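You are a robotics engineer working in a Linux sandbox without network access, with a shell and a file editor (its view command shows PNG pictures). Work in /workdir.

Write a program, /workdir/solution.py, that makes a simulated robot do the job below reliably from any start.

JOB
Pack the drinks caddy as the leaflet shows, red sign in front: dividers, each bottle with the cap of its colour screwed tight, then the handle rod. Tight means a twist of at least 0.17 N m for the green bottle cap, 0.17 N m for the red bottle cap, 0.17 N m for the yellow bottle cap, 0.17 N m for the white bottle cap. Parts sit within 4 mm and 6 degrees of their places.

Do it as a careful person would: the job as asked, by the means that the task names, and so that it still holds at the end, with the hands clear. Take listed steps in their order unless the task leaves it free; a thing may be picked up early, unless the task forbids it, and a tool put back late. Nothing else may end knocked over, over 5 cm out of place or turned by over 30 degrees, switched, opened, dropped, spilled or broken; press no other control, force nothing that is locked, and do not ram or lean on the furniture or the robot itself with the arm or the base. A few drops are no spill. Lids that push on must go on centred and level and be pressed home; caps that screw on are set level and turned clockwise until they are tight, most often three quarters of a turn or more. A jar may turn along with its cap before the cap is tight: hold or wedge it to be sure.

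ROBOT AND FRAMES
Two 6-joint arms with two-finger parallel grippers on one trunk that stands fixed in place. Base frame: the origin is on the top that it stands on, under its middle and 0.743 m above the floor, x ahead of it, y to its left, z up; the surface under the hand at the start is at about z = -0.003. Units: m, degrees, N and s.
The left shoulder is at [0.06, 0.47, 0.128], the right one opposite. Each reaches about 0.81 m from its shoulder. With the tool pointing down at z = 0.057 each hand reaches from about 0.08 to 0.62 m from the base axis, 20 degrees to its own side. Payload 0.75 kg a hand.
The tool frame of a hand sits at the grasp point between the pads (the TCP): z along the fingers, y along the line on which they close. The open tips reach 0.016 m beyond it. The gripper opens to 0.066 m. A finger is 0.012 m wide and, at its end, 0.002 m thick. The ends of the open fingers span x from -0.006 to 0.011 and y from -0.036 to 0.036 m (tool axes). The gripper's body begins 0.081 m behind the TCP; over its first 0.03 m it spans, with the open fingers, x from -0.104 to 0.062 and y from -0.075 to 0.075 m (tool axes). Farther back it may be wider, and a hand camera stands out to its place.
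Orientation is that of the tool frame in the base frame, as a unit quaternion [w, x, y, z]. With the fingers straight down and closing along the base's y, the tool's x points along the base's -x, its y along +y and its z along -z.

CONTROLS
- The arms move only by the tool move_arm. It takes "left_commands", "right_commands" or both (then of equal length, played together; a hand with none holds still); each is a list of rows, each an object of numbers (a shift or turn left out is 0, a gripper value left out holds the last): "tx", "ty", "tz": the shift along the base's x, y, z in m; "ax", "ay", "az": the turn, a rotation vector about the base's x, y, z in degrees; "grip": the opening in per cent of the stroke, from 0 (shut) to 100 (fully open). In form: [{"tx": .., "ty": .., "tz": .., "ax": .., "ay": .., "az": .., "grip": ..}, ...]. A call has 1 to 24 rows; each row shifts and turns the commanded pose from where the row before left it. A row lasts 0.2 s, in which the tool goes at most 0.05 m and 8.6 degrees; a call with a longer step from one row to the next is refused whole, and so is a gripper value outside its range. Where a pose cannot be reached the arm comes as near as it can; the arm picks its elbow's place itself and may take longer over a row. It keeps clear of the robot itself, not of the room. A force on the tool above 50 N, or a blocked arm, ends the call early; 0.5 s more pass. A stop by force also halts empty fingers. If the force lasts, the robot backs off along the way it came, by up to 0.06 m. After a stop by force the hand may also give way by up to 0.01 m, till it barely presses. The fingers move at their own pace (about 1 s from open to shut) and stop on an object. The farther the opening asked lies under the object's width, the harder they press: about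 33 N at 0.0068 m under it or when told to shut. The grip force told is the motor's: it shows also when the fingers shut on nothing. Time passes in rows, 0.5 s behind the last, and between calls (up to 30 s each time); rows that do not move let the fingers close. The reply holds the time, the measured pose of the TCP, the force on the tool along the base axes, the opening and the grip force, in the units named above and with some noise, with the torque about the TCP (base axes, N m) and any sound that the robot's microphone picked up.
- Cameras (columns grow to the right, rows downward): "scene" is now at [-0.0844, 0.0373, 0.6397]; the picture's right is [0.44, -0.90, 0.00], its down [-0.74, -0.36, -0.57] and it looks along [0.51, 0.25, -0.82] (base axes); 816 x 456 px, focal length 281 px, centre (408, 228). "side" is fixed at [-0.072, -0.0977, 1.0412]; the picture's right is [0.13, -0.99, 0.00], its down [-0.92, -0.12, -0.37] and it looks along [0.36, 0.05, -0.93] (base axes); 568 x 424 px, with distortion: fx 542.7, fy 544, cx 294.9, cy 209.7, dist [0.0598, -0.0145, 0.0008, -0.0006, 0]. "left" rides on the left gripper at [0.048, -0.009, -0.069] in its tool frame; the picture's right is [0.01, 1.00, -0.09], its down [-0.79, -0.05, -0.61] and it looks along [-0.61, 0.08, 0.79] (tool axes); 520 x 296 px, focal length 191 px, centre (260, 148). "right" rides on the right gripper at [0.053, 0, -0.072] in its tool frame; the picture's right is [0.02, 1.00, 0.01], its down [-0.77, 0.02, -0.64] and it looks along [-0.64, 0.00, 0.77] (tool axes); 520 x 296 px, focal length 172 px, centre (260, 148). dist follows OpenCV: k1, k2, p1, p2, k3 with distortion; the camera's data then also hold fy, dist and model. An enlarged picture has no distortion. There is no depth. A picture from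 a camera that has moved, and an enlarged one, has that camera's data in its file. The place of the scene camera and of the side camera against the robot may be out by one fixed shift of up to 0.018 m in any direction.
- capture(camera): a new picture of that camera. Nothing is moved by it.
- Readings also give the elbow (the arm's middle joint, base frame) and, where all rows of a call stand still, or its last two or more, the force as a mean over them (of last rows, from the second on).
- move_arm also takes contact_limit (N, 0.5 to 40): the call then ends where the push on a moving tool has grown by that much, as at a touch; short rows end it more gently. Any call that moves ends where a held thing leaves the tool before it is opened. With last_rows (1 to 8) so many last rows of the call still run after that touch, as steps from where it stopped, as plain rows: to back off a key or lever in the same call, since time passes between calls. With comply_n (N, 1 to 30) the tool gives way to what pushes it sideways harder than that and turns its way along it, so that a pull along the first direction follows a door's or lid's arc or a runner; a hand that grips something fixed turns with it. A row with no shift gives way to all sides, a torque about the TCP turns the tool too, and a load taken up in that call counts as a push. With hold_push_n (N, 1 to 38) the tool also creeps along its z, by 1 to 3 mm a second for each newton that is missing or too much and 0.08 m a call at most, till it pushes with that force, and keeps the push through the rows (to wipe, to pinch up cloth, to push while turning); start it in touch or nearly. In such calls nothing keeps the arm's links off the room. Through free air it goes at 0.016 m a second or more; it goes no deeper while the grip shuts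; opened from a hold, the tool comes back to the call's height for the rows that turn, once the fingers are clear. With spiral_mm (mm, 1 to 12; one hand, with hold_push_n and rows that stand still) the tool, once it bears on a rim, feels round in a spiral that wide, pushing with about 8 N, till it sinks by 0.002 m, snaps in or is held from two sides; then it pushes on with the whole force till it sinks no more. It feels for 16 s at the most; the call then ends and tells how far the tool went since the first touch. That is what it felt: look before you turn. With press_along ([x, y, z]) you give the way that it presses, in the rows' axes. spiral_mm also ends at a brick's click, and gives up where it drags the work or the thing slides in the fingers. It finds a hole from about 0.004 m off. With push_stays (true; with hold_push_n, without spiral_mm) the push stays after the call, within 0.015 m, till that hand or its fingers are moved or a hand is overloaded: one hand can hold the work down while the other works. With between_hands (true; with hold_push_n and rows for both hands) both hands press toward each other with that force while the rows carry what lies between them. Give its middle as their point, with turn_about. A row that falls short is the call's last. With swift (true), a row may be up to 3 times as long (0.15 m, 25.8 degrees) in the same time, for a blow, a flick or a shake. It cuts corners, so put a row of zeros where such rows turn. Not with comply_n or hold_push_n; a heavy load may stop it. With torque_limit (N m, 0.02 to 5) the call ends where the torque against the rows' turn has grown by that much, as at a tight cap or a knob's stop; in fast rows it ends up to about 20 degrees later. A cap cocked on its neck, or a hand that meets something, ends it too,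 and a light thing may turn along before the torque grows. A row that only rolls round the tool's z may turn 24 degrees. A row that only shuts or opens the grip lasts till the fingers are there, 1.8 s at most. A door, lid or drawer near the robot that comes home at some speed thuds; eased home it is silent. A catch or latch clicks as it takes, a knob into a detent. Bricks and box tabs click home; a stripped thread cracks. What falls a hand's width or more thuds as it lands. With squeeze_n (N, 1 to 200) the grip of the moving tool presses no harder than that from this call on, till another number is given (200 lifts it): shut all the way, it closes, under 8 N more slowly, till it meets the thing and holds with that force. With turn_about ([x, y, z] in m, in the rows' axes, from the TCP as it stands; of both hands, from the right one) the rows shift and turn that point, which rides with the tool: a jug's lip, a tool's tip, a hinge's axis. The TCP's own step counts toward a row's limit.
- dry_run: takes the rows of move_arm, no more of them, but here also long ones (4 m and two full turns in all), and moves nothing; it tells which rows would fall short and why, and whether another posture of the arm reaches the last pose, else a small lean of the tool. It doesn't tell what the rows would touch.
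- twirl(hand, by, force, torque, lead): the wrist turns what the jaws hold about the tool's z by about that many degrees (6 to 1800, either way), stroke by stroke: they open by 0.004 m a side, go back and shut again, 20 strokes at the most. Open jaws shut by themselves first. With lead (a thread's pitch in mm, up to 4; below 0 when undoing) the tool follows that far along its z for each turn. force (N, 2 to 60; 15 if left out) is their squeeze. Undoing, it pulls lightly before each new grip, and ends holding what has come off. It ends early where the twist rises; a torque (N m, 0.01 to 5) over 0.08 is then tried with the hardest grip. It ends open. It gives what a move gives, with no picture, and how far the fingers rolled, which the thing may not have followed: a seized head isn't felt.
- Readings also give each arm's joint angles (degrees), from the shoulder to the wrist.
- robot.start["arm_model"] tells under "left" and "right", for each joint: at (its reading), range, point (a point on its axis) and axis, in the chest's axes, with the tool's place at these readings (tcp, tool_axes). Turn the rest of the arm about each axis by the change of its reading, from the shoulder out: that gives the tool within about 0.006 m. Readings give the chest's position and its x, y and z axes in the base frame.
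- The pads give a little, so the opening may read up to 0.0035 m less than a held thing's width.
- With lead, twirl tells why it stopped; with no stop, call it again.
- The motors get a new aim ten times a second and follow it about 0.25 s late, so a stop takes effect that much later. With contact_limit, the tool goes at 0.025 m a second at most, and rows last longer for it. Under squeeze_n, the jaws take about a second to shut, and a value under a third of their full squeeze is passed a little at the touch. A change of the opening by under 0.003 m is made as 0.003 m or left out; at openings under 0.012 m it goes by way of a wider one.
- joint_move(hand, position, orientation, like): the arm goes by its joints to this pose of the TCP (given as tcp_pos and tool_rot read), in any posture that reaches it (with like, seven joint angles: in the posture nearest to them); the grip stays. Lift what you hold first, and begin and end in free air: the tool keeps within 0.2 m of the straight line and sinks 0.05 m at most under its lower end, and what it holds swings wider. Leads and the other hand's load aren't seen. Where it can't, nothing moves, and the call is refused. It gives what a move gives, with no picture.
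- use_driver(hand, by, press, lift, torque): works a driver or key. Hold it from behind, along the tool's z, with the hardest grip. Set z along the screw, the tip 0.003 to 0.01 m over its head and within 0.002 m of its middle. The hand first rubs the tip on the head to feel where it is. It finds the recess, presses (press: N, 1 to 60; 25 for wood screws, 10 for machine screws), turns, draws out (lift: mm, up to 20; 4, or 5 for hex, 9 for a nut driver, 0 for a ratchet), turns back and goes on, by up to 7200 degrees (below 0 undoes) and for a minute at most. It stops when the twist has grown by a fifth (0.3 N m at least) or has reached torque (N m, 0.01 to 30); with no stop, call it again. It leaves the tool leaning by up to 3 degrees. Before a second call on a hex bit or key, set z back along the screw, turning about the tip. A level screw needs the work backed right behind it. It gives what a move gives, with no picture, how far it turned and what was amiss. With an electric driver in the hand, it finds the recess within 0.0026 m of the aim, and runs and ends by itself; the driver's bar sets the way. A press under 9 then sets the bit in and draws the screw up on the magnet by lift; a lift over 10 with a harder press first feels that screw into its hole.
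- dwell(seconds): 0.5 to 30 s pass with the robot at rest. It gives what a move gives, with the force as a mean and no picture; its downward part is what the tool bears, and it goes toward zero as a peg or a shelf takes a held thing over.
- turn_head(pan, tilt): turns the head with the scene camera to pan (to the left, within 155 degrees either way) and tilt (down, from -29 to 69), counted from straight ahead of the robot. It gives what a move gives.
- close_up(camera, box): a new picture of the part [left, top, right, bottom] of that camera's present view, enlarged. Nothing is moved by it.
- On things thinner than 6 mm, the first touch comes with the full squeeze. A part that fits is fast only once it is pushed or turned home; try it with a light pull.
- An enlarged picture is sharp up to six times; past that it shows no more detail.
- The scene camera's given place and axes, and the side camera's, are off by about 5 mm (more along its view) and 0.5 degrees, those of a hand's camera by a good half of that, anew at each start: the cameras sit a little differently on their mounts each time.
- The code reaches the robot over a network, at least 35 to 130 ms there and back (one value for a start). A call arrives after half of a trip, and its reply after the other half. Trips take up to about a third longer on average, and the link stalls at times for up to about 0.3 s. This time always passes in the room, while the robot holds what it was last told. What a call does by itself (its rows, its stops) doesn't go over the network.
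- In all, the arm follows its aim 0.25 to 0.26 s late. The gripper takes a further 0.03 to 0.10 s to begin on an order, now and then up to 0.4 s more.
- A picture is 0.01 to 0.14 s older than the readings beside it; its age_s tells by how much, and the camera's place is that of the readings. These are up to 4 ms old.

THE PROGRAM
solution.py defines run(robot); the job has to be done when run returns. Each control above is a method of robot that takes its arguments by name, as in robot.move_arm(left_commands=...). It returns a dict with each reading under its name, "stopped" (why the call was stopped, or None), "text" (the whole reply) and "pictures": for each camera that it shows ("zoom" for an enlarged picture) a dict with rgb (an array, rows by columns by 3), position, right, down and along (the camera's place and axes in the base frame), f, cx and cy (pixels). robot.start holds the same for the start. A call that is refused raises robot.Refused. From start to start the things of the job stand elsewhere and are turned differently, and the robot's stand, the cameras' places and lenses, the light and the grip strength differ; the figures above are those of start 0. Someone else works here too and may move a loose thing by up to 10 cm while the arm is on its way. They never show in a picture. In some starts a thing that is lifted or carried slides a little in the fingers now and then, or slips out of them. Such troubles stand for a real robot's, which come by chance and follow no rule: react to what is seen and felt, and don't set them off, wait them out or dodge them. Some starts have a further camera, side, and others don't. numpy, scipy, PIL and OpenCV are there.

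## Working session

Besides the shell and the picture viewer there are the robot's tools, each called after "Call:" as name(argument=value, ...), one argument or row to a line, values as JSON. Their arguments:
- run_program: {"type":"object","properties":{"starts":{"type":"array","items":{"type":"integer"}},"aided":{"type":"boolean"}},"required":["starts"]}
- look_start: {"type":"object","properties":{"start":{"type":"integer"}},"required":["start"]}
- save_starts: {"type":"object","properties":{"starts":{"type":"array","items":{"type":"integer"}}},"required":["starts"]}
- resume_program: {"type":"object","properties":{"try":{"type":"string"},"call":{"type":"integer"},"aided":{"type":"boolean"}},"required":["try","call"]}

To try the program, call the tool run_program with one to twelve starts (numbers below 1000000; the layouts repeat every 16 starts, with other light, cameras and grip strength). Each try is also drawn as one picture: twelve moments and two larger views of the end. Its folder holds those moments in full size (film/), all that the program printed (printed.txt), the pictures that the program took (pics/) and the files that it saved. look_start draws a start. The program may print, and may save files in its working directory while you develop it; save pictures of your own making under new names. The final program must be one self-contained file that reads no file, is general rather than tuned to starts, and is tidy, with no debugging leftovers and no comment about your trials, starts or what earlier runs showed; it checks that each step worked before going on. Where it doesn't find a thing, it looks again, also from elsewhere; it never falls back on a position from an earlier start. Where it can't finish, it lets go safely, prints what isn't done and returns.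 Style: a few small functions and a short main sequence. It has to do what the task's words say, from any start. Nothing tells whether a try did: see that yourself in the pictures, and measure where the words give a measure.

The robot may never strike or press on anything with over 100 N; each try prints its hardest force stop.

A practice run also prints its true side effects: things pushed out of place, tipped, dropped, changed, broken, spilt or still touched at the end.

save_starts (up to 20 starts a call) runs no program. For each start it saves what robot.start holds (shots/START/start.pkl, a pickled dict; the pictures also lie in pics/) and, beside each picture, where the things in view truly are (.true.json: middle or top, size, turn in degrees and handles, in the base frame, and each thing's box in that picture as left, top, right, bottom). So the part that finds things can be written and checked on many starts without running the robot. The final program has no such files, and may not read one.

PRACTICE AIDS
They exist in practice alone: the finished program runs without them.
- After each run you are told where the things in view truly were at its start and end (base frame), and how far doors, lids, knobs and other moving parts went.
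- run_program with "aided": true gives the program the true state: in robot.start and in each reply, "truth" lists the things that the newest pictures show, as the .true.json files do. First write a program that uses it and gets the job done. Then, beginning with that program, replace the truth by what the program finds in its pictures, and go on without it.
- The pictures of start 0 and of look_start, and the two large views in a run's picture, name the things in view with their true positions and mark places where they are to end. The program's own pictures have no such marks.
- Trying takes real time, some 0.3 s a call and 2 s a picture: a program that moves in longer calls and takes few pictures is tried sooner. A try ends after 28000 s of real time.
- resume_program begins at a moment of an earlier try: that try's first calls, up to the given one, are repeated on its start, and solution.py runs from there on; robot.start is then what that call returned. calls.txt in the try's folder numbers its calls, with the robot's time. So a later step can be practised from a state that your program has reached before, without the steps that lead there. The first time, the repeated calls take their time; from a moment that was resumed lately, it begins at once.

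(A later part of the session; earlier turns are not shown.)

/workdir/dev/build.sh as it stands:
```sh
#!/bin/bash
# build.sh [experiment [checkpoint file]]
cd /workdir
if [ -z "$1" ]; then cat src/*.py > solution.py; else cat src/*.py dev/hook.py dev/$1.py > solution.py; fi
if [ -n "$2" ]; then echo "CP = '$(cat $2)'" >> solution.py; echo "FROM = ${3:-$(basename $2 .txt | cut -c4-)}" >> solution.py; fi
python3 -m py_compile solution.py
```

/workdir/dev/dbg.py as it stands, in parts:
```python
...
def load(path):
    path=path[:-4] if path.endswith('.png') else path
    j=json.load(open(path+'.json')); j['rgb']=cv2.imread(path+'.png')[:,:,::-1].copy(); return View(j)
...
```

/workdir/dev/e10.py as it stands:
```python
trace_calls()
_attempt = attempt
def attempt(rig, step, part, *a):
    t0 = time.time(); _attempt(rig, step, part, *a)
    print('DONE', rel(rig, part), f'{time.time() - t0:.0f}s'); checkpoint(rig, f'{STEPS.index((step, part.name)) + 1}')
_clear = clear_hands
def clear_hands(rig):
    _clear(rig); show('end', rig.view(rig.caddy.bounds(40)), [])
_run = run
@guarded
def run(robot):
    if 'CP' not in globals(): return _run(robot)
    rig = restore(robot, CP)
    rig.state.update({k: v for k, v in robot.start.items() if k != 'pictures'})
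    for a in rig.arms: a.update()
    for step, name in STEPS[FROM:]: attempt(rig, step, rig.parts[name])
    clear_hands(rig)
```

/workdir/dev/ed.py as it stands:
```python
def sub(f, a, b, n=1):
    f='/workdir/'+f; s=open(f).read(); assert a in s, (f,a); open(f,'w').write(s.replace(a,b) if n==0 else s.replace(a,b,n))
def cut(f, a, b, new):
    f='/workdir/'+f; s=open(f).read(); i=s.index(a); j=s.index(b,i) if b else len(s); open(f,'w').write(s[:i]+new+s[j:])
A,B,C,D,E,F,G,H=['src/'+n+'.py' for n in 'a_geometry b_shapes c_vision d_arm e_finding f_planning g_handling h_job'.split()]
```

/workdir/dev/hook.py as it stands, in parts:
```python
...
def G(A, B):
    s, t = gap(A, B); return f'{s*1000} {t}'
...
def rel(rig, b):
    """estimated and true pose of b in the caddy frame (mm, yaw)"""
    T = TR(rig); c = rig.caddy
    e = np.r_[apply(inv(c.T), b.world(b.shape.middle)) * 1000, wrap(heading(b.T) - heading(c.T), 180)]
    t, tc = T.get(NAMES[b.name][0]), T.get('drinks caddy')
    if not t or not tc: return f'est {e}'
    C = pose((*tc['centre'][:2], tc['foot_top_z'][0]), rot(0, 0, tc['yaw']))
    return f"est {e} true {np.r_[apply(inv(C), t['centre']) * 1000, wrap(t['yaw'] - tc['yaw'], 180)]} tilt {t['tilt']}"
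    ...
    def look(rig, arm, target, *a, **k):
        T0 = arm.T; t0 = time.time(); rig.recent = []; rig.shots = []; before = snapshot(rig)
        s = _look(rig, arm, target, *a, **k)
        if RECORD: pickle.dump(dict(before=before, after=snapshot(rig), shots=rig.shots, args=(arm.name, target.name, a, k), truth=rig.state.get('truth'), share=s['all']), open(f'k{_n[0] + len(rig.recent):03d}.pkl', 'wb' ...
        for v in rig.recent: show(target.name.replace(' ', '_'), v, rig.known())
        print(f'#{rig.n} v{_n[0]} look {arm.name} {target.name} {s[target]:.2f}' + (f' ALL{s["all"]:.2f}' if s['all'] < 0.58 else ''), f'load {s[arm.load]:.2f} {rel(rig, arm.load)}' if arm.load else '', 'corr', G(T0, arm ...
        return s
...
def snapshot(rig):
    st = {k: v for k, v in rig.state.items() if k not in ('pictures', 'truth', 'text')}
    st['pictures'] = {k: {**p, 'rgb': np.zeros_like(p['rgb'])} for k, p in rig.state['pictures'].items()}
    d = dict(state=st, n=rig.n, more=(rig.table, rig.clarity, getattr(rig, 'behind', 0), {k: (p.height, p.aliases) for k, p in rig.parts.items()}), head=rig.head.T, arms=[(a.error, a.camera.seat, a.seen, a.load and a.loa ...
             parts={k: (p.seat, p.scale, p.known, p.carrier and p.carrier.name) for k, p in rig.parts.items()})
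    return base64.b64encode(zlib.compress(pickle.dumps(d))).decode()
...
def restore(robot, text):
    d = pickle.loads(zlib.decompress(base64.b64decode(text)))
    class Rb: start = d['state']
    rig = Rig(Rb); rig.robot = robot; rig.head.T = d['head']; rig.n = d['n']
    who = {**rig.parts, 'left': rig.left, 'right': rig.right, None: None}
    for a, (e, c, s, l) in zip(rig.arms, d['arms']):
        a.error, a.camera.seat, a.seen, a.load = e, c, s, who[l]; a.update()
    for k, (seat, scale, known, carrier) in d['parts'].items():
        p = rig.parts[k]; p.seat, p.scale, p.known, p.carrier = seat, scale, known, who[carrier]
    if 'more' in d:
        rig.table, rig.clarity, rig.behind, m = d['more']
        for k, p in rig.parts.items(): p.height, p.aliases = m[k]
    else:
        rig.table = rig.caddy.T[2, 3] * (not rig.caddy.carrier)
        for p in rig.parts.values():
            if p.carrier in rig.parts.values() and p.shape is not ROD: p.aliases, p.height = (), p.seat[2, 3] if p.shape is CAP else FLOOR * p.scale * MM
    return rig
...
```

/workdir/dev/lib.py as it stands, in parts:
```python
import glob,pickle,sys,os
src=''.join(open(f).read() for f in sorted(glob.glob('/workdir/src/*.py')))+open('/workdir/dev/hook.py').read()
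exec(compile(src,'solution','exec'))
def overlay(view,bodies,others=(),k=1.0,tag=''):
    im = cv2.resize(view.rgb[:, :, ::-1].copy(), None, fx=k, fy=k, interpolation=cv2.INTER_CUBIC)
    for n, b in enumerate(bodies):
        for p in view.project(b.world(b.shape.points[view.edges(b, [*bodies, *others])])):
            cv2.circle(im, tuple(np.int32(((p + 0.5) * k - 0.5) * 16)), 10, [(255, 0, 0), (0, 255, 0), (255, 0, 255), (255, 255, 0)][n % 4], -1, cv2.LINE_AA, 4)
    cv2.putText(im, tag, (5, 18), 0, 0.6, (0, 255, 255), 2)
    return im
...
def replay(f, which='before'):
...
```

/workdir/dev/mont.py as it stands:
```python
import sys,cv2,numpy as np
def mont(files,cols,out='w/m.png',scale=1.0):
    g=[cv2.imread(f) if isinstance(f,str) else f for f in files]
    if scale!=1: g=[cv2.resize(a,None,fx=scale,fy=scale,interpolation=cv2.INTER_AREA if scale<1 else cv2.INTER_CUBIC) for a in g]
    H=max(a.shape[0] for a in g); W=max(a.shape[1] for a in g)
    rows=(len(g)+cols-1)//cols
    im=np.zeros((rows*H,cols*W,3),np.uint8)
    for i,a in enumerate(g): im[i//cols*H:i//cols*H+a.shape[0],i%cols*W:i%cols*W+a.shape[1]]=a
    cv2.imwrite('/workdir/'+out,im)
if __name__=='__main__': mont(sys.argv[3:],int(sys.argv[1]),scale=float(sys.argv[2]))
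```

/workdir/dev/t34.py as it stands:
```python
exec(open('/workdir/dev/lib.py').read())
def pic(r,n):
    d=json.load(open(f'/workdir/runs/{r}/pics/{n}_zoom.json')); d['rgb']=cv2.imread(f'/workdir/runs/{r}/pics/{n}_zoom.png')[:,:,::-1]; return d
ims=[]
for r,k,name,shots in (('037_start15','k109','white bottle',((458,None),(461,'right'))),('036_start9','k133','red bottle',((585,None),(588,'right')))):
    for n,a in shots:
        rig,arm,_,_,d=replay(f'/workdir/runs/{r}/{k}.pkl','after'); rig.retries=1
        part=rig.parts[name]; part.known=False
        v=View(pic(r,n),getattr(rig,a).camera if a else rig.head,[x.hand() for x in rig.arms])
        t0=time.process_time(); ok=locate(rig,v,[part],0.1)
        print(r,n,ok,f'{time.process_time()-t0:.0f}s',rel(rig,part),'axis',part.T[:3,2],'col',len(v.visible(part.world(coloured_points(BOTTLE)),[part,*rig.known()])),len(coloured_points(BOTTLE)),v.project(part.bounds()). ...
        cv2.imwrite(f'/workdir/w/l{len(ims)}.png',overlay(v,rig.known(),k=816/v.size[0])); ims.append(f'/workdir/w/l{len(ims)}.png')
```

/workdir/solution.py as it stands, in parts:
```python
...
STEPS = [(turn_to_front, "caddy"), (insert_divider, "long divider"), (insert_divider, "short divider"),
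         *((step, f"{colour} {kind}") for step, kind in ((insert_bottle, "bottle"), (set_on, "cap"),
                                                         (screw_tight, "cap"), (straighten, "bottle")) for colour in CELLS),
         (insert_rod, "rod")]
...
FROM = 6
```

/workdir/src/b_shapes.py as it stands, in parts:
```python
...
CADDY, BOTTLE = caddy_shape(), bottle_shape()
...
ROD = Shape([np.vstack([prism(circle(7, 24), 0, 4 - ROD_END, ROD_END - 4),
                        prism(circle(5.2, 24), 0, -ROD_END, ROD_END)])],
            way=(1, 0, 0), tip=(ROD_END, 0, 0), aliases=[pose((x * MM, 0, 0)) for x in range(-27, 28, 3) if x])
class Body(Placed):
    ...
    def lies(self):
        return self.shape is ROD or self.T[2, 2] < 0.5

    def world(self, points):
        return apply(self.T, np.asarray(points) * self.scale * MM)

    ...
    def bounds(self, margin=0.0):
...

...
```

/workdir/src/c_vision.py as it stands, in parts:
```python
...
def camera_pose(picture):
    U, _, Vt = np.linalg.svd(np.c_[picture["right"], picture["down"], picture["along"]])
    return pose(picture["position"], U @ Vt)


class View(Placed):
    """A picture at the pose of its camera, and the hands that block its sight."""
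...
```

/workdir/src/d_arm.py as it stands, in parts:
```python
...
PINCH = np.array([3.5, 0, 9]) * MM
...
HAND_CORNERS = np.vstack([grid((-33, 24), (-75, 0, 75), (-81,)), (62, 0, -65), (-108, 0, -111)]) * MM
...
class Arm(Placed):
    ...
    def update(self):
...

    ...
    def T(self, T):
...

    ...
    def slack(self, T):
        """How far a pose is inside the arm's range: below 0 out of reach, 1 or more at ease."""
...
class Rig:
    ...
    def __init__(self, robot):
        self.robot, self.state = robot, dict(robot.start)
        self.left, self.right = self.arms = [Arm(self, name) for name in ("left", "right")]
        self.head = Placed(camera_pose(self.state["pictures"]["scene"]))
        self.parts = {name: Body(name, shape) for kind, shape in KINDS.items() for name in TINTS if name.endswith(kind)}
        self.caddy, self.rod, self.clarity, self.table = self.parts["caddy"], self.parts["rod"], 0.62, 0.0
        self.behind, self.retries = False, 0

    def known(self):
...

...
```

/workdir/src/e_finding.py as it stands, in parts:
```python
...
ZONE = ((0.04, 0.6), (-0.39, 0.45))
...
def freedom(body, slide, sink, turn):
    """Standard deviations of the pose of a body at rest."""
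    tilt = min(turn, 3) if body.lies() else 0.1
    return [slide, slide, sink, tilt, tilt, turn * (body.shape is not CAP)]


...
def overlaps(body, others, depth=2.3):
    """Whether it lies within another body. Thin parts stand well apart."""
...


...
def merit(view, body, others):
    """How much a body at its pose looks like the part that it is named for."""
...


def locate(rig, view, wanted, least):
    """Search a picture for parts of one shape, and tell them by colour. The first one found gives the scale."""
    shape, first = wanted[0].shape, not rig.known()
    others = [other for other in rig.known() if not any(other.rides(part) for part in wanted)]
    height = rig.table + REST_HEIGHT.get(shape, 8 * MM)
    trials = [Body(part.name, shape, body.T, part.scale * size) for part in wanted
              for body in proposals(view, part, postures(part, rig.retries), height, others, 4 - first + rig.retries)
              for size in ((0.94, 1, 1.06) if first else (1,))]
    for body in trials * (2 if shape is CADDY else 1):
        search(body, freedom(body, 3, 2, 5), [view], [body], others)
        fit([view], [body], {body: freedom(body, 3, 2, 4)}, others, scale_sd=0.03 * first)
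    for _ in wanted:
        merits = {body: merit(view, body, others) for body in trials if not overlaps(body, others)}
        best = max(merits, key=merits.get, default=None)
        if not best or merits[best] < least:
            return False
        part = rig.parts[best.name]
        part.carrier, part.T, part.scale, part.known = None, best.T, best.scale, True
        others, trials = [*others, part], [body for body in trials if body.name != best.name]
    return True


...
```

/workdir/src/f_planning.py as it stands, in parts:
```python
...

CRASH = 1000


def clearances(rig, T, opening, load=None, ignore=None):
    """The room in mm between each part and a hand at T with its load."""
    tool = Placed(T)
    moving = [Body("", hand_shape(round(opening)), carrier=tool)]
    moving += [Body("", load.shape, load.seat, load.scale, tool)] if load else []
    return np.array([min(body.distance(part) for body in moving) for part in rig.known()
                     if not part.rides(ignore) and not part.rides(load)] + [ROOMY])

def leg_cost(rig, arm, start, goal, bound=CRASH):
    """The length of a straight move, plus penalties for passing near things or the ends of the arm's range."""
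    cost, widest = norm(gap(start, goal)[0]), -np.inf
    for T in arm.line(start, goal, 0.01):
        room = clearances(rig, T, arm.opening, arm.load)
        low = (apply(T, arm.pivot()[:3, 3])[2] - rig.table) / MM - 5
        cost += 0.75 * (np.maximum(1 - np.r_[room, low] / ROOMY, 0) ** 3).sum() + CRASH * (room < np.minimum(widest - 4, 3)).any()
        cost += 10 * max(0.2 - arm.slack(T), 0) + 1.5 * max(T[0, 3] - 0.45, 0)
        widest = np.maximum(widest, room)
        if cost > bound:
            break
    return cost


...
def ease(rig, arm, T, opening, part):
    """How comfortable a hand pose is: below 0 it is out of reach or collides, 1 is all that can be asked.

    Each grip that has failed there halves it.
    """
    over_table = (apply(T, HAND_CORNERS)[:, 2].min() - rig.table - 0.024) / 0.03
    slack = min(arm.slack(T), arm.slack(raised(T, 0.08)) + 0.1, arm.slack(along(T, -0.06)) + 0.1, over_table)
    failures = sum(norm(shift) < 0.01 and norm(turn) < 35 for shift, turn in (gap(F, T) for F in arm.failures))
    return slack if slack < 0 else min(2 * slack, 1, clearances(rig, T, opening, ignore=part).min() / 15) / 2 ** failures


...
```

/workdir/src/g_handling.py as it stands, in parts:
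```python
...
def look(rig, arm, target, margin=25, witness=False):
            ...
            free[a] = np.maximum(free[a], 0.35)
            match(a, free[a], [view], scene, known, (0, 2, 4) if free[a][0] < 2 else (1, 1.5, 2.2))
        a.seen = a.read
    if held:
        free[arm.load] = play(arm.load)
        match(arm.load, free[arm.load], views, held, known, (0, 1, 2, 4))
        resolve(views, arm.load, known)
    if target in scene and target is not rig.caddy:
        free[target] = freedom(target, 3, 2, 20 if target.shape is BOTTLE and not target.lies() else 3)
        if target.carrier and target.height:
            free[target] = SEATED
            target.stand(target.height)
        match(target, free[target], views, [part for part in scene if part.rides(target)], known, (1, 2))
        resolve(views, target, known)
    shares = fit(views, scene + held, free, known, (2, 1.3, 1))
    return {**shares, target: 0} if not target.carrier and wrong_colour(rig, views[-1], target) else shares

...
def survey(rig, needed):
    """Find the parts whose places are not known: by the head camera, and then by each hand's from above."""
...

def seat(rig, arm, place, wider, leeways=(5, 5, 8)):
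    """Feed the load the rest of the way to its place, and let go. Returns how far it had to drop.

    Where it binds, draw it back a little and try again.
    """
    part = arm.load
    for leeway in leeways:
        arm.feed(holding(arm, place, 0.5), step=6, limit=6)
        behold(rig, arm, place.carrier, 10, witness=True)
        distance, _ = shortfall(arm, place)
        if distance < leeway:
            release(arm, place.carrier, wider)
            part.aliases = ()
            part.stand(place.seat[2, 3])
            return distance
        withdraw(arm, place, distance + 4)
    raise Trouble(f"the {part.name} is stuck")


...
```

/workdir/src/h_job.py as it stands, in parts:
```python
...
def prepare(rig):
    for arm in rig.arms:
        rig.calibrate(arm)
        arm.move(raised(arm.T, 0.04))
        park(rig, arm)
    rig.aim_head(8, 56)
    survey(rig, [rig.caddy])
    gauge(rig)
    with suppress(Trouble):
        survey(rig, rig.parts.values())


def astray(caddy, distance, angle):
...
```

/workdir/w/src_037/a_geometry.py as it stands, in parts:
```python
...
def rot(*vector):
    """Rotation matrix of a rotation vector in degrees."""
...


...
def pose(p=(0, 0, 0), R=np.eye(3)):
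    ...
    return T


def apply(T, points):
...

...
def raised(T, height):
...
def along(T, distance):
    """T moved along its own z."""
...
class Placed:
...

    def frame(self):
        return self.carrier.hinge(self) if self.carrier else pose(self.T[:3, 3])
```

```bash
cd /workdir && cut -c1-250 runs/038_start15/log.txt | head -40; ls runs/038_start15 runs/038_start15/film; python3 dev/mont.py 3 0.55 runs/038_start15/v00[1-6]*
```

```text
choose white bottle 1.10 right at [  0.     0.   125.03] z [ 0.25 -0.07 -0.97] x [-0.25 -0.93  0.25] 0.3s
choose white bottle 1.10 right at [  0.     0.   125.03] z [ 0.25 -0.07 -0.97] x [-0.25 -0.93  0.25] 0.3s
ALIAS white bottle [-0.43 -0.23 -0.01] [ 0.04 -0.06 20.17]
#401 v1 look right white bottle 0.15 ALL0.44  corr [ 1.03 -0.9   1.3 ] [ 0.4  -0.11  0.42] 1s
Trouble: the white bottle is not as expected.
#409 v2 caddy [182.81 -36.58  -9.97] -90.0 moved [-0.49 -0.45  0.18] [0.08 0.02 0.09] ([0.18, -0.033, 0.091], -90.0)
locate [('white bottle', True)] True  7s
choose white bottle 1.17 right at [ 0.    0.   69.69] z [-0.   -0.84 -0.54] x [ 0.47 -0.27  0.84] 0.4s
choose white bottle 1.17 right at [ 0.    0.   69.69] z [-0.   -0.84 -0.54] x [ 0.47 -0.27  0.84] 0.4s
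#412 v4 look right white bottle 0.30 ALL0.30  corr [-7.22 -8.45  5.55] [ 1.22  1.11 -4.78] 1s
Trouble: the white bottle is not as expected.
#414 v5 caddy [182.74 -36.52  -9.83] -90.0 moved [-0.07  0.06  0.14] [0.03 0.01 0.01] ([0.18, -0.033, 0.091], -90.0)
locate [('white bottle', True)] True  7s
choose white bottle -0.34 right at [ 0.    0.   69.69] z [-1.    0.   -0.05] x [-0.03  0.05 -1.  ] 0.2s
choose white bottle 1.16 right at [ 0.    0.   69.69] z [-1.    0.   -0.05] x [-0.34 -0.94 -0.03] 0.1s
   #419 STOP
Trouble: stopped in row 3 (right hand): the force on the tool passed its limit at 50 N (the readings are from after the stop); the commanded pose is now the measured one.
#420 v7 caddy [182.63 -36.48  -9.71] -90.0 moved [-0.11  0.04  0.12] [0.01 0.   0.01] ([0.18, -0.033, 0.091], -90.0)
choose white bottle -0.10 right at [ 0.    0.   69.69] z [-0.99  0.   -0.16] x [-0.14 -0.08 -0.99] 0.2s
choose white bottle 1.20 right at [ 0.    0.   69.69] z [-1.    0.   -0.05] x [-0.34 -0.94 -0.03] 0.1s
   #422 STOP
Trouble: stopped in row 3 (right hand): the force on the tool passed its limit at 50 N (the readings are from after the stop); the commanded pose is now the measured one.
#423 v8 caddy [182.58 -36.43  -9.6 ] -90.0 moved [-0.05  0.04  0.11] [0.   0.   0.01] ([0.18, -0.033, 0.091], -90.0)
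choose white bottle -0.10 right at [ 0.    0.   69.69] z [-0.99  0.   -0.16] x [-0.14 -0.08 -0.99] 0.2s
choose white bottle 1.20 right at [ 0.    0.   69.69] z [-1.    0.   -0.05] x [-0.34 -0.94 -0.03] 0.1s
   #425 STOP
Trouble: stopped in row 3 (right hand): the force on the tool passed its limit at 50 N (the readings are from after the stop); the commanded pose is now the measured one.
Traceback (most recent call last):
  File "solution.py", line 1803, in run
    try: f(robot)
         ~^^^^^^^
  File "solution.py", line 1822, in run
    for step, name in STEPS[FROM:]: attempt(rig, step, rig.parts[name])
                                    ~~~~~~~^^^^^^^^^^^^^^^^^^^^^^^^^^^^
  File "solution.py", line 1810, in attempt
    t0 = time.time(); _attempt(rig, step, part, *a)
                      ~~~~~~~~^^^^^^^^^^^^^^^^^^^^^
  File "solution.py", line 1601, in attempt
    raise Trouble(f"giving up on the {part.name}")
<run_path>.Trouble: giving up on the white bottle
runs/038_start15:
calls.txt
film
film.png
k001.pkl
k004.pkl
log.txt
pics
printed.txt
solution.py
v001_white_bottle.jpg
v002_head.jpg
v003_find.jpg
v004_white_bottle.jpg
v005_head.jpg
v006_find.jpg
v007_head.jpg
v008_head.jpg

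runs/038_start15/film:
00_0s.png
01_40s.png
02_66s.png
03_82s.png
04_104s.png
05_131s.png
06_164s.png
07_206s.png
08_258s.png
09_306s.png
10_378s.png
11_469s.png
```

View /workdir/runs/038_start15/film.png

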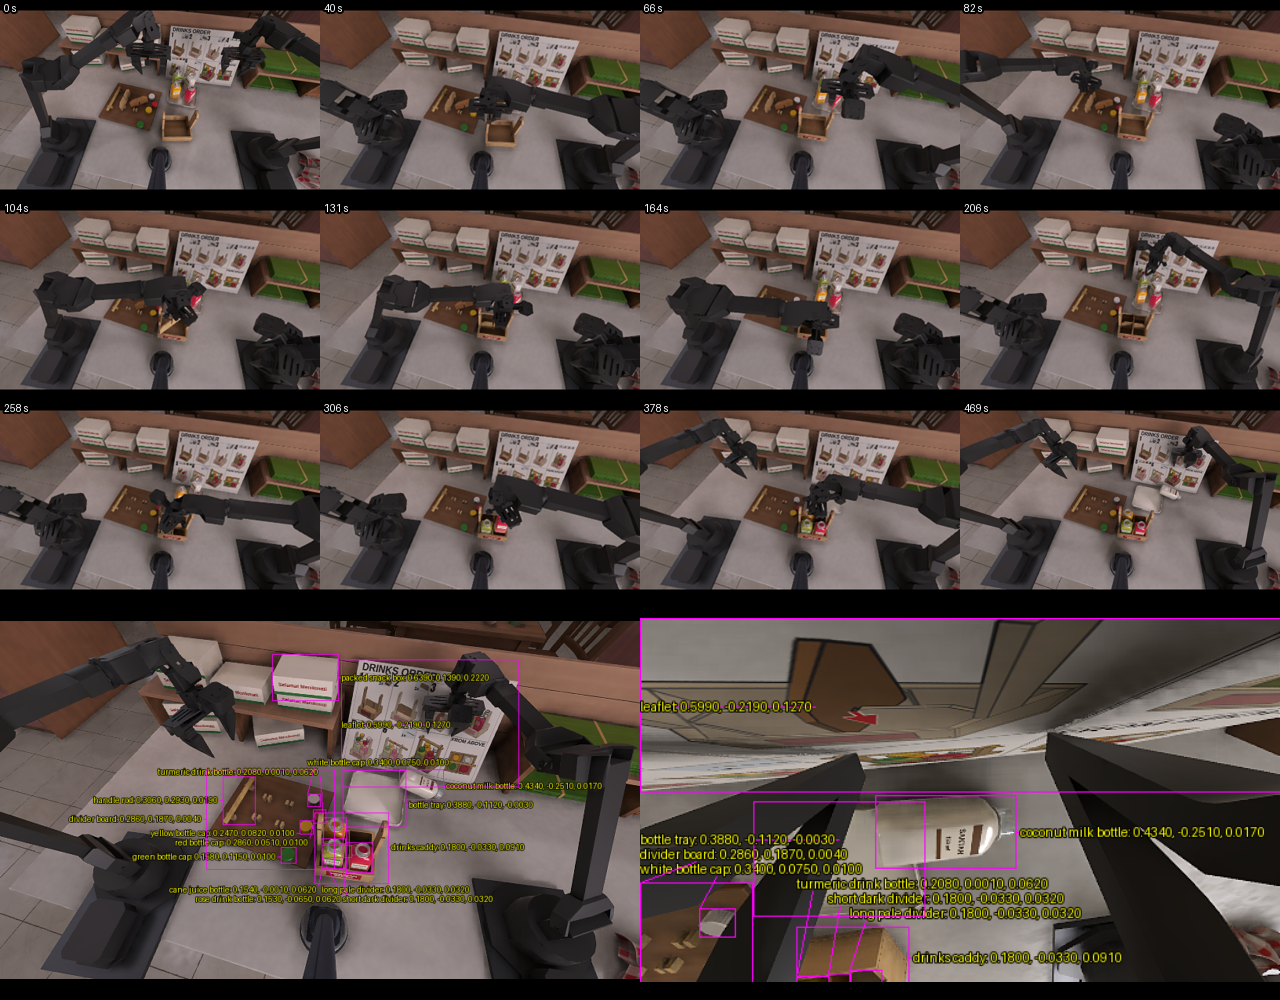

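View /workdir/w/m.png

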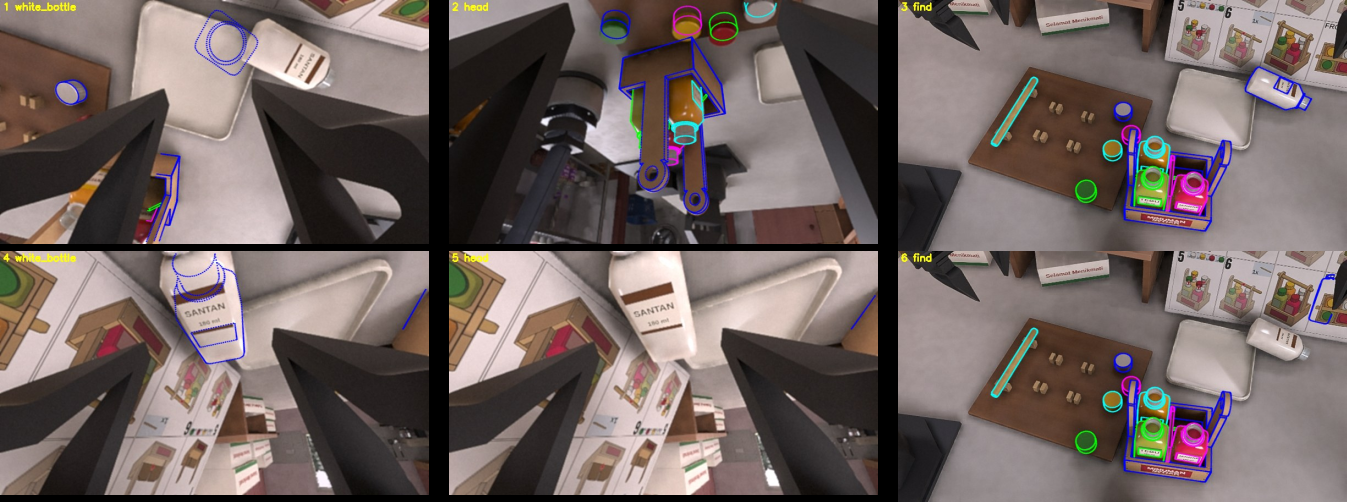

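```bash
cd /workdir && python3 - <<'EOF'
import json,glob,numpy as np
for n in range(16):
    truth={}
    for f in glob.glob(f'/workdir/shots/{n}/pics/*.true.json'):
        d=json.load(open(f)); d=d if isinstance(d,list) else d['things']; truth.update({t['name']:t for t in d})
    L=[t for k,t in truth.items() if 'leaflet' in k][0]
    b=[t['centre'] for k,t in truth.items() if k.endswith('bottle')]
    print(n,L['centre'],L['size'],L['yaw'],L['tilt'],L['foot_top_z'],'bottle xmax',max(x[0] for x in b),'y',min(x[1] for x in b),max(x[1] for x in b), [ (t['centre']) for k,t in truth.items() if 'snack' in k][:1])
print(truth.keys())
EOF
```

```text
Traceback (most recent call last):
  File "<stdin>", line 6, in <module>
IndexError: list index out of range
```

```bash
cd /workdir && python3 - <<'EOF'
import json,glob,numpy as np
for n in range(16):
    truth={}
    for f in glob.glob(f'/workdir/shots/{n}/pics/*.true.json'):
        d=json.load(open(f)); d=d if isinstance(d,list) else d['things']; truth.update({t['name']:t for t in d})
    if n==0: print(truth.keys())
    L=[t for k,t in truth.items() if 'leaflet' in str(t)]
    b=[t['centre'] for k,t in truth.items() if k.endswith('bottle')]
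    print(n,[(t['centre'],t['size'],t['yaw'],t['tilt'],t['foot_top_z']) for t in L],'bottle xmax',max(x[0] for x in b),'y',min(x[1] for x in b),max(x[1] for x in b), [ (t['centre']) for k,t in truth.items() if 'snack' in k][:1])
EOF
python3 dev/mont.py 4 0.42 $(for n in $(seq 0 15); do ls shots/$n/pics/*scene.png; done)
```

```text
dict_keys(['drinks caddy', 'long pale divider', 'short dark divider', 'cane juice bottle', 'rose drink bottle', 'turmeric drink bottle', 'coconut milk bottle', 'handle rod', 'green bottle cap', 'red bottle cap', 'yellow bottle cap', 'white bottle cap', 'divider board', 'bottle tray', 'packed snack box'])
0 [] bottle xmax 0.503 y -0.119 -0.023 [[0.699, 0.188, 0.171]]
1 [] bottle xmax 0.45 y -0.132 -0.022 [[0.627, 0.208, 0.17]]
2 [([0.625, -0.197, 0.12], [0.412, 0.189, 0.26], -88.0, 0, [-0.01, 0.251])] bottle xmax 0.43 y -0.107 -0.019 [[0.594, 0.236, 0.213]]
3 [] bottle xmax 0.458 y -0.15 -0.047 [[0.654, 0.171, 0.168]]
4 [] bottle xmax 0.484 y -0.082 0.022 [[0.627, 0.278, 0.17]]
5 [] bottle xmax 0.455 y -0.089 0.011 [[0.601, 0.255, 0.165]]
6 [] bottle xmax 0.487 y -0.087 0.006 [[0.649, 0.238, 0.166]]
7 [] bottle xmax 0.417 y -0.103 -0.007 [[0.581, 0.265, 0.173]]
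8 [([0.643, -0.135, 0.131], [0.418, 0.192, 0.264], -87.0, 0, [-0.001, 0.263])] bottle xmax 0.489 y -0.1 -0.018 [[0.65, 0.257, 0.224]]
9 [] bottle xmax 0.475 y -0.073 0.007 [[0.624, 0.274, 0.163]]
10 [] bottle xmax 0.465 y -0.104 -0.027 [[0.629, 0.266, 0.168]]
11 [] bottle xmax 0.458 y -0.081 0.03 [[0.623, 0.27, 0.174]]
12 [] bottle xmax 0.44 y -0.081 -0.003 [[0.566, 0.25, 0.171]]
13 [] bottle xmax 0.488 y -0.112 -0.035 [[0.645, 0.212, 0.171]]
14 [] bottle xmax 0.425 y -0.181 -0.073 [[0.623, 0.189, 0.168]]
15 [([0.59, -0.222, 0.127], [0.431, 0.198, 0.272], -95.0, 0, [-0.009, 0.263])] bottle xmax 0.449 y -0.148 -0.063 [[0.639, 0.139, 0.222]]
```

View /workdir/w/m.png

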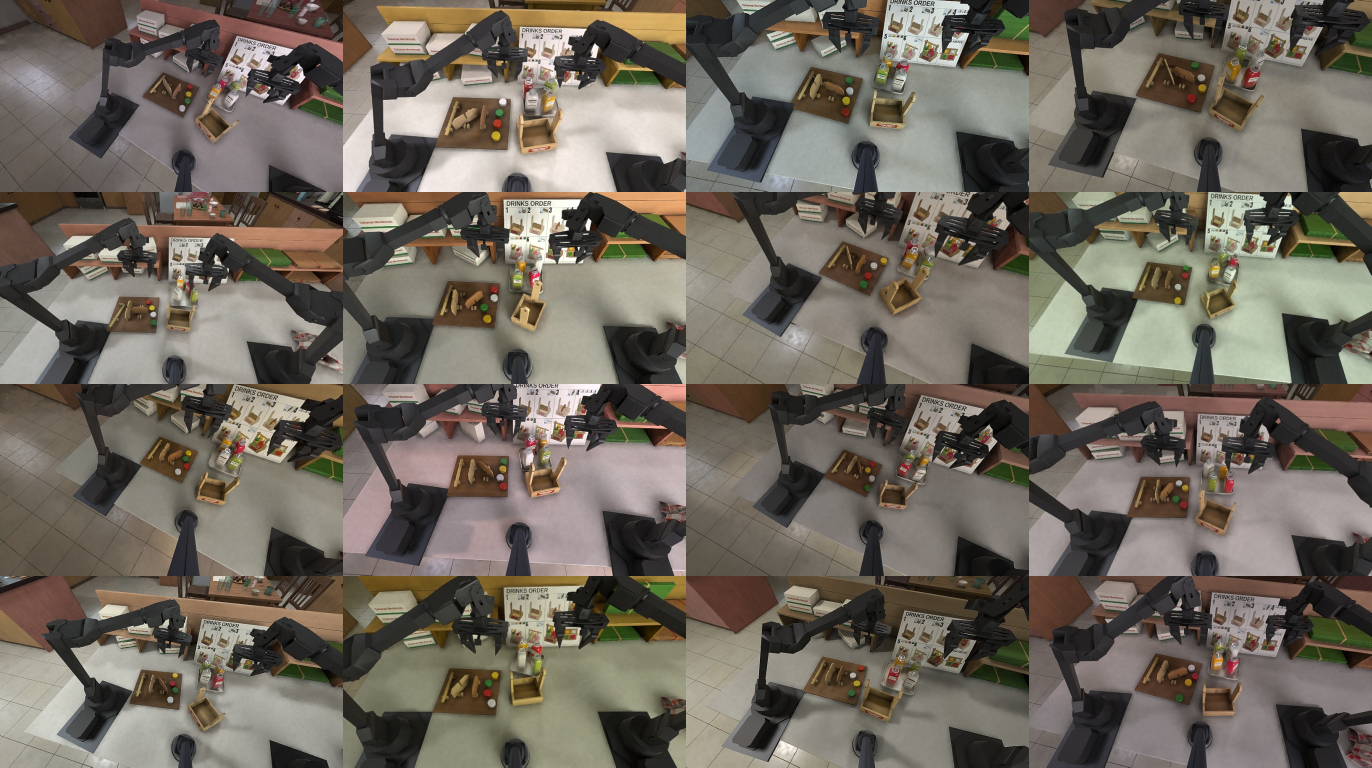

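```bash
cd /workdir && cat > dev/t37.py <<'EOF'
exec(open('/workdir/dev/lib.py').read())
for r in [f'032_start{n}' for n in range(4)]+[f'034_start{n}' for n in range(4,8)]+[f'036_start{n}' for n in range(8,12)]+[f'037_start{n}' for n in range(12,16)]:
    truth={}
    for f in sorted(glob.glob(f'/workdir/runs/{r}/k*.pkl'))[:60]:
        for t in pickle.load(open(f,'rb'))['truth'] or []: truth.setdefault(t['name'],t)
    L=[t for k,t in truth.items() if 'leaflet' in k]; b=np.array([t['centre'] for k,t in truth.items() if k.endswith('bottle')])
    if not L: print(r,'none'); continue
    L=L[0]; n=rot(0,0,L['yaw']+90)[:,0]; foot=np.array(L['centre'])-n*L['size'][1]/2
    xs=[foot[0]-(y-foot[1])*n[1]/n[0] for y in (0.05,-0.15,-0.35)]
    print(r,L['yaw'],'foot x',np.array(xs)*1000,'- xmax',(np.array(xs)-b[:,0].max())*1000,'- mean',(xs[1]-b[:,0].mean())*1000)
EOF
python3 dev/t37.py; grep -h -o "leaflet middle[^;]*" runs/03[2467]*/printed.txt | head
```

```text
032_start0 none
032_start1 -89.0 foot x [534.68 538.17 541.66] - xmax [84.68 88.17 91.66] - mean 135.17141383114284
032_start2 -88.0 foot x [521.82 528.8  535.79] - xmax [ 91.82  98.8  105.79] - mean 138.55112189764918
032_start3 -94.0 foot x [535.04 521.05 507.06] - xmax [77.04 63.05 49.06] - mean 123.2996960474712
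034_start4 -84.0 foot x [538.16 559.18 580.21] - xmax [54.16 75.18 96.21] - mean 129.1843709101674
034_start5 -87.0 foot x [508.54 519.02 529.5 ] - xmax [53.54 64.02 74.5 ] - mean 112.01710889043271
034_start6 -86.0 foot x [551.31 565.3  579.28] - xmax [64.31 78.3  92.28] - mean 111.29664195272126
034_start7 -87.0 foot x [493.75 504.23 514.71] - xmax [76.75 87.23 97.71] - mean 139.23099220118718
036_start8 -87.0 foot x [537.17 547.65 558.14] - xmax [48.17 58.65 69.14] - mean 106.90437147344522
036_start9 -82.0 foot x [523.79 551.9  580.01] - xmax [ 48.79  76.9  105.01] - mean 125.39735706399064
036_start10 -86.0 foot x [525.3  539.29 553.28] - xmax [60.3  74.29 88.28] - mean 122.53978903915025
036_start11 -88.0 foot x [539.73 546.71 553.7 ] - xmax [81.73 88.71 95.7 ] - mean 134.46346716932257
037_start12 -83.0 foot x [489.78 514.34 538.89] - xmax [49.78 74.34 98.89] - mean 111.3357532293462
037_start13 -88.0 foot x [556.54 563.52 570.5 ] - xmax [68.54 75.52 82.5 ] - mean 120.52060588051566
037_start14 -90.0 foot x [504. 504. 504.] - xmax [79. 79. 79.] - mean 124.0
037_start15 -95.0 foot x [514.42 496.92 479.42] - xmax [65.42 47.92 30.42] - mean 100.67101985707511
```

```bash
cd /workdir && cat > /tmp/e.py <<'EOF'
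exec(open('/workdir/dev/ed.py').read())
sub(F,'''CRASH = 1000

''','''CRASH = 1000
LEAFLET_LEAN = 0.4


def leeway(rig, arm, T):
    """The arm's slack at a pose, or less if the hand is near the table or the leaflet that leans behind the parts."""
    x, _, z = apply(T, [PINCH, *HAND_CORNERS]).T
    return min(arm.slack(T), (z[1:].min() - rig.table - 0.024) / 0.03, (rig.back + LEAFLET_LEAN * z - x).min() / 0.03)

''')
sub(F,"10 * max(0.2 - arm.slack(T), 0)","10 * max(0.2 - leeway(rig, arm, T), 0)")
cut(F,"    over_table = ","    failures = sum",'''    slack = min(leeway(rig, arm, T), arm.slack(raised(T, 0.08)) + 0.1, arm.slack(along(T, -0.06)) + 0.1)
''')
sub(D,"self.behind, self.retries = False, 0","self.back, self.behind, self.retries = ZONE[0][1], False, 0")
sub(H,"        survey(rig, rig.parts.values())\n","        survey(rig, rig.parts.values())\n    rig.back = max(part.T[0, 3] for part in rig.known()) + 0.05\n")
sub(E,"merits = {body: merit(view, body, others) for body in trials if not overlaps(body, others)}",
 "merits = {body: merit(view, body, others) - 3 * max(body.bounds()[:, 0].max() - rig.back, 0)\n                  for body in trials if not overlaps(body, others)}")
sub(E,"tilt = min(turn, 3) if body.lies() else 0.1","tilt = min(turn, 3 if body.shape is ROD else 7) if body.lies() else 0.1")
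sub(G,"20 if target.shape is BOTTLE and not target.lies() else 3)","3 if target.shape is not BOTTLE else 7 if target.lies() else 20)")
sub(G,"def seat(rig, arm, place, wider, leeways=(5, 5, 8)):","def seat(rig, arm, place, wider, drops=(5, 5, 8)):")
sub(G,"    for leeway in leeways:","    for drop in drops:"); sub(G,"if distance < leeway:","if distance < drop:")
sub('dev/hook.py',"d = dict(state=st,","d = dict(state=st, back=rig.back,")
sub('dev/hook.py',"rig.n = d['n']","rig.n = d['n']; rig.back = d.get('back', 0.5)")
EOF
python3 /tmp/e.py; cat dev/t29.py; cat > dev/t38.py <<'EOF'
exec(open('/workdir/dev/lib.py').read())
for i,f in enumerate(sys.argv[1:]):
    rig,arm,target,views,d=replay(f'/workdir/runs/{f}.pkl'); T0=arm.T
    print('before',rel(rig,target),target.T[:3,2])
    s=look(rig,arm,target,*d['args'][2],**d['args'][3])
    print(f,f'{s[target]:.2f} {s["all"]:.2f}',rel(rig,target),target.T[:3,2],G(T0,arm.T))
    cv2.imwrite(f'/workdir/w/l{i}.png',overlay(views[0],rig.known(),k=1.5))
EOF
export OMP_NUM_THREADS=1; python3 dev/t38.py 038_start15/k004
```

```text
# replay all looks of runs with the present code; compare with what was recorded
exec(open('/workdir/dev/lib.py').read())
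import builtins; print=builtins.print
F=lambda v:','.join(f'{x:.0f}' for x in v)
for run in sys.argv[1:]:
    run,*ks=run.split(':'); n=0; t0=time.time()
    for f in [f'/workdir/runs/{run}/k{int(k):03d}.pkl' for k in ks] or sorted(glob.glob(f'/workdir/runs/{run}/k*.pkl')):
        rig,arm,part,views,d=replay(f,'before'); _,_,a,kw=d['args']
        if not ks and arm.doubt()[0]<1.7: continue
        r2,arm2,part2,_,_=replay(f,'after'); e0=arm.error.copy(); s=look(rig,arm,part,*a,**kw); n+=1
        sh,tu=gap(inv(part2.T)@arm2.T,inv(part.T)@arm.T)
        if ks or norm(sh)>0.003 or abs(s['all']-d['share'])>0.04:
            print(run[-1],f[-7:-4],part.name,f"all {d['share']:.2f}->{s['all']:.2f} part {s[part]:.2f}",'rel',F(sh*1000),F(tu),'arm',*(F(e[0]*1000)+'/'+F(e[1]) for e in (e0,arm2.error,arm.error)))
    print(run,n,f'{time.time()-t0:.0f}s')
before est [214.79 252.87  27.25  64.25] true [218. 254.  26.  74.] tilt 100 [-0.43 -0.9   0.01]
038_start15/k004 0.32 0.33 est [214.59 252.67  43.91  68.34] true [218. 254.  26.  74.] tilt 100 [-0.35 -0.89  0.29] [-6.66 -8.45  5.43] [ 1.3   1.07 -4.7 ]
```

View /workdir/w/l0.png

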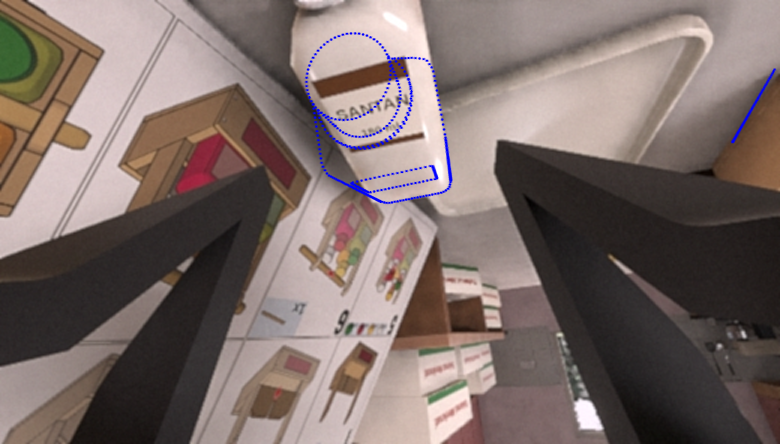

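```bash
cd /workdir && cat > /tmp/e.py <<'EOF'
exec(open('/workdir/dev/ed.py').read())
sub(B,'''    def world(self, points):''','''    def frame(self):
        return pose(self.world(self.shape.middle)) if self.lies() and not self.carrier else super().frame()

    def world(self, points):''')
EOF
python3 /tmp/e.py; export OMP_NUM_THREADS=1; python3 dev/t38.py 038_start15/k004; python3 dev/t34.py | sed 's/col.*sight/ sight/'
```

```text
before est [214.79 252.87  27.25  64.25] true [218. 254.  26.  74.] tilt 100 [-0.43 -0.9   0.01]
038_start15/k004 0.35 0.35 est [218.28 249.54  25.53  68.71] true [218. 254.  26.  74.] tilt 100 [-0.31 -0.85  0.42] [-6.91 -7.67  5.07] [ 1.33  1.04 -4.65]
037_start15 458 True 6s est [213.96 249.55  30.93  76.48] true [218. 254.  26.  74.] tilt 100 axis [-0.24 -0.95 -0.2 ]  sight 1.0 337 merit 0.67
037_start15 461 True 4s est [-247.05  221.2    28.36   16.77] true [218. 254.  26.  74.] tilt 100 axis [ 0.19  0.97 -0.12]  sight 0.5537190082644629 134 merit 0.62
036_start9 585 True 3s est [ 22.99 209.92  23.69  44.08] true [ 21. 203.  27.  43.] tilt 89 axis [-0.71 -0.71  0.01]  sight 0.8720379146919431 422 merit 0.53
036_start9 588 True 3s est [ 13.6  204.17  23.67  47.28] true [ 21. 203.  27.  43.] tilt 89 axis [-0.67 -0.75 -0.01]  sight 1.0 429 merit 0.56
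```

View /workdir/w/l0.png

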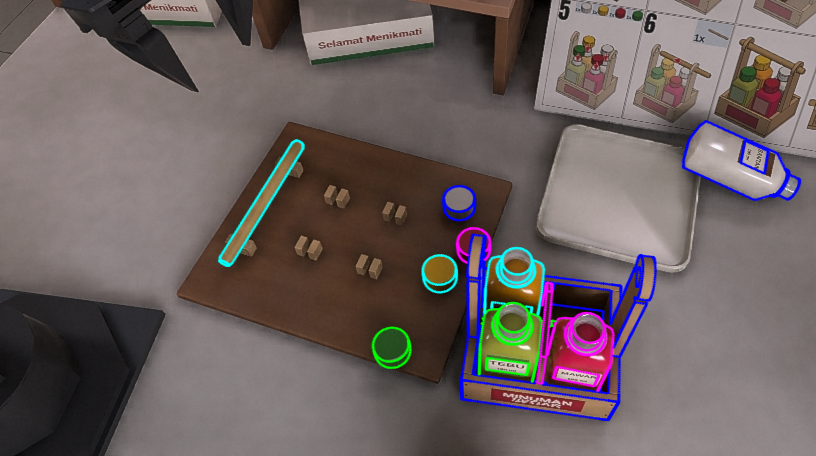

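```bash
cd /workdir && cat > dev/t38.py <<'EOF'
exec(open('/workdir/dev/lib.py').read())
def pic(f):
    d=json.load(open(f)); d['rgb']=cv2.imread(f[:-4]+'png')[:,:,::-1]; return d
i=0
for g in sorted(glob.glob('/workdir/runs/038_start15/pics/*_zoom.json')):
    p=pic(g)
    if not 640<p['f']<680 or p['position'][2]<0.6: continue
    rig,arm,target,views,d=replay(f'/workdir/runs/038_start15/k004.pkl'); T0=arm.T; rig.retries=1; target.known=False
    v=View(p,rig.head); ok=locate(rig,v,[target],0.3)
    print(g[-13:],ok,rel(rig,target),target.T[:3,2],merit(v,target,[o for o in rig.known() if o is not target]))
    s=look(rig,arm,target,*d['args'][2],**d['args'][3])
    print(f'   {s[target]:.2f} {s["all"]:.2f}',rel(rig,target),target.T[:3,2],G(T0,arm.T),rig.clarity)
    cv2.imwrite(f'/workdir/w/l{i}.png',overlay(views[0],rig.known(),k=1.5)); i+=1
EOF
export OMP_NUM_THREADS=1; python3 dev/t38.py; python3 dev/mont.py 2 0.8 w/l[01].png
```

```text
468_zoom.json True est [215.13 253.32  26.29  71.87] true [218. 254.  26.  74.] tilt 100 [-0.29 -0.95 -0.15] 0.6463374757374452
   0.80 0.80 est [215.69 252.13  26.34  73.9 ] true [218. 254.  26.  74.] tilt 100 [-0.28 -0.94 -0.18] [-0.81  5.95  4.23] [ 0.73 -0.99 -0.42] 0.5620029385374694
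476_zoom.json True est [214.81 253.06  27.05  64.55] true [218. 254.  26.  74.] tilt 100 [-0.43 -0.9   0.01] 0.6207851847095083
   0.80 0.80 est [211.4  254.11  21.81  65.  ] true [218. 254.  26.  74.] tilt 100 [-0.43 -0.9  -0.11] [ 0.02 17.38  2.32] [-2.39  1.71 -9.08] 0.5620029385374694
```

View /workdir/w/m.png

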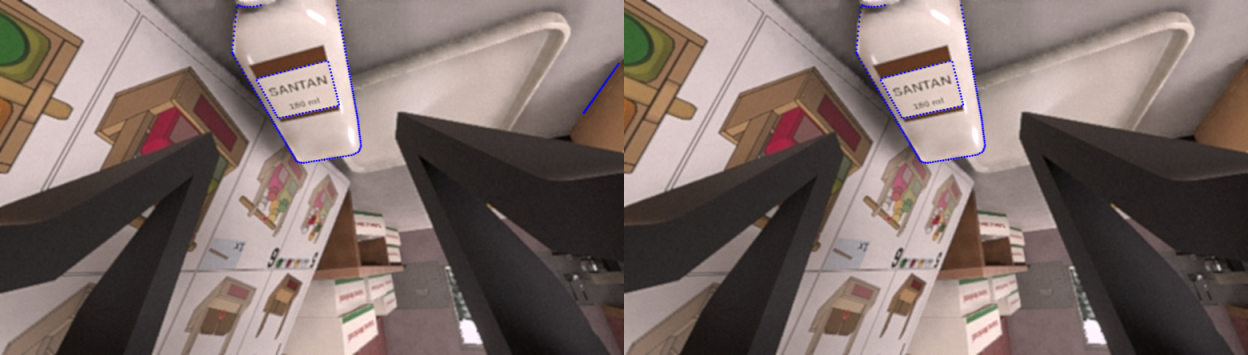

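```bash
cd /workdir && cat > /tmp/e.py <<'EOF'
exec(open('/workdir/dev/ed.py').read())
sub('dev/e10.py',"    for step, name in STEPS[FROM:]: attempt(rig, step, rig.parts[name])\n","""    try:
        for step, name in STEPS[FROM:globals().get('TO')]: attempt(rig, step, rig.parts[name])
    except Trouble as t: print('Stopped', t)
""")
EOF
python3 /tmp/e.py; dev/build.sh e10; export OMP_NUM_THREADS=1; python3 dev/mock.py 0 8 > /tmp/a.txt 2>&1 & python3 dev/mock.py 15 6 > /tmp/b.txt 2>&1; wait; cat /tmp/a.txt /tmp/b.txt | cut -c1-600; dev/build.sh e10 w/cp_99.txt 6; echo "TO = 7" >> solution.py
```

```text
0 calls 1027 {('right', None, 'yellow cap'): (3.1, 682)} []
8 calls 1030 {('right', None, 'yellow cap'): (2.2, 681)} []
15 calls 991 {('right', 'slack'): (-0.25, 190, '[  1.     8.04 114.65 -25.22]', '[ 0.39 -0.07  0.32]')} []
6 calls 991 {('right', 'slack'): (-0.17, 250, '[  1.   -32.62  71.24  48.04]', '[0.54 0.01 0.18]'), ('right', None, 'yellow cap'): (3.2, 679)} []
```

Call:
resume_program(
  try="037_start15",
  call=415,
  aided=true,
)

```text
start 15: the program ran to its end; ended at 559 s after 109 calls; force stops 0; side effects: none; picture: runs/039_start15/film.png
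truly, at the start (base frame, m): drinks caddy middle [0.151, -0.071, 0.091], turned 95.0 degrees; long pale divider middle [0.293, 0.222, 0.035], turned 169.0 degrees; short dark divider middle [0.285, 0.14, 0.035], turned 118.0 degrees; cane juice bottle middle [0.449, -0.073, 0.059], turned 107.0 degrees; rose drink bottle middle [0.345, -0.142, 0.059], turned -42.0 degrees; turmeric drink bottle middle [0.361, -0.063, 0.059], turned 105.0 degrees; coconut milk bottle middle [0.43, -0.148, 0.059], turned 29.0 degrees; handle rod middle [0.306, 0.293, 0.019], turned -11.0 degrees; green bottle cap middle [0.158, 0.115, 0.01], turned 124.0 degrees; red bottle cap middle [0.285, 0.05, 0.01], turned -55.0 degrees; yellow bottle cap middle [0.247, 0.081, 0.01], turned -22.0 degrees; white bottle cap middle [0.34, 0.075, 0.01], turned 97.0 degrees; leaflet middle [0.59, -0.222, 0.127], turned -95.0 degrees; bottle tray middle [0.386, -0.114, -0.003], turned -100.0 degrees; divider board middle [0.286, 0.186, 0.004], turned -11.0 degrees; packed snack box middle [0.639, 0.139, 0.222], turned -92.0 degrees
truly, at the end (base frame, m): drinks caddy middle [0.18, -0.033, 0.091], turned -90.0 degrees; long pale divider middle [0.18, -0.033, 0.032], turned 90.0 degrees; short dark divider middle [0.18, -0.033, 0.032], turned 0.0 degrees; cane juice bottle middle [0.154, -0.001, 0.062], turned 90.0 degrees; rose drink bottle middle [0.153, -0.065, 0.062], turned -91.0 degrees; turmeric drink bottle middle [0.208, 0.001, 0.062], turned 89.0 degrees; coconut milk bottle middle [0.207, -0.064, 0.062], turned -91.0 degrees; handle rod middle [0.306, 0.293, 0.019], turned -11.0 degrees; green bottle cap middle [0.158, 0.115, 0.01], turned 124.0 degrees; red bottle cap middle [0.286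, 0.051, 0.01], turned -55.0 degrees; yellow bottle cap middle [0.247, 0.082, 0.01], turned -22.0 degrees; white bottle cap middle [0.34, 0.075, 0.01], turned 97.0 degrees; divider board middle [0.286, 0.187, 0.004], turned -11.0 degrees; bottle tray middle [0.388, -0.112, -0.003], turned -98.0 degrees; leaflet middle [0.59, -0.222, 0.127], turned -95.0 degrees; packed snack box middle [0.639, 0.139, 0.222], turned -92.0 degrees
```

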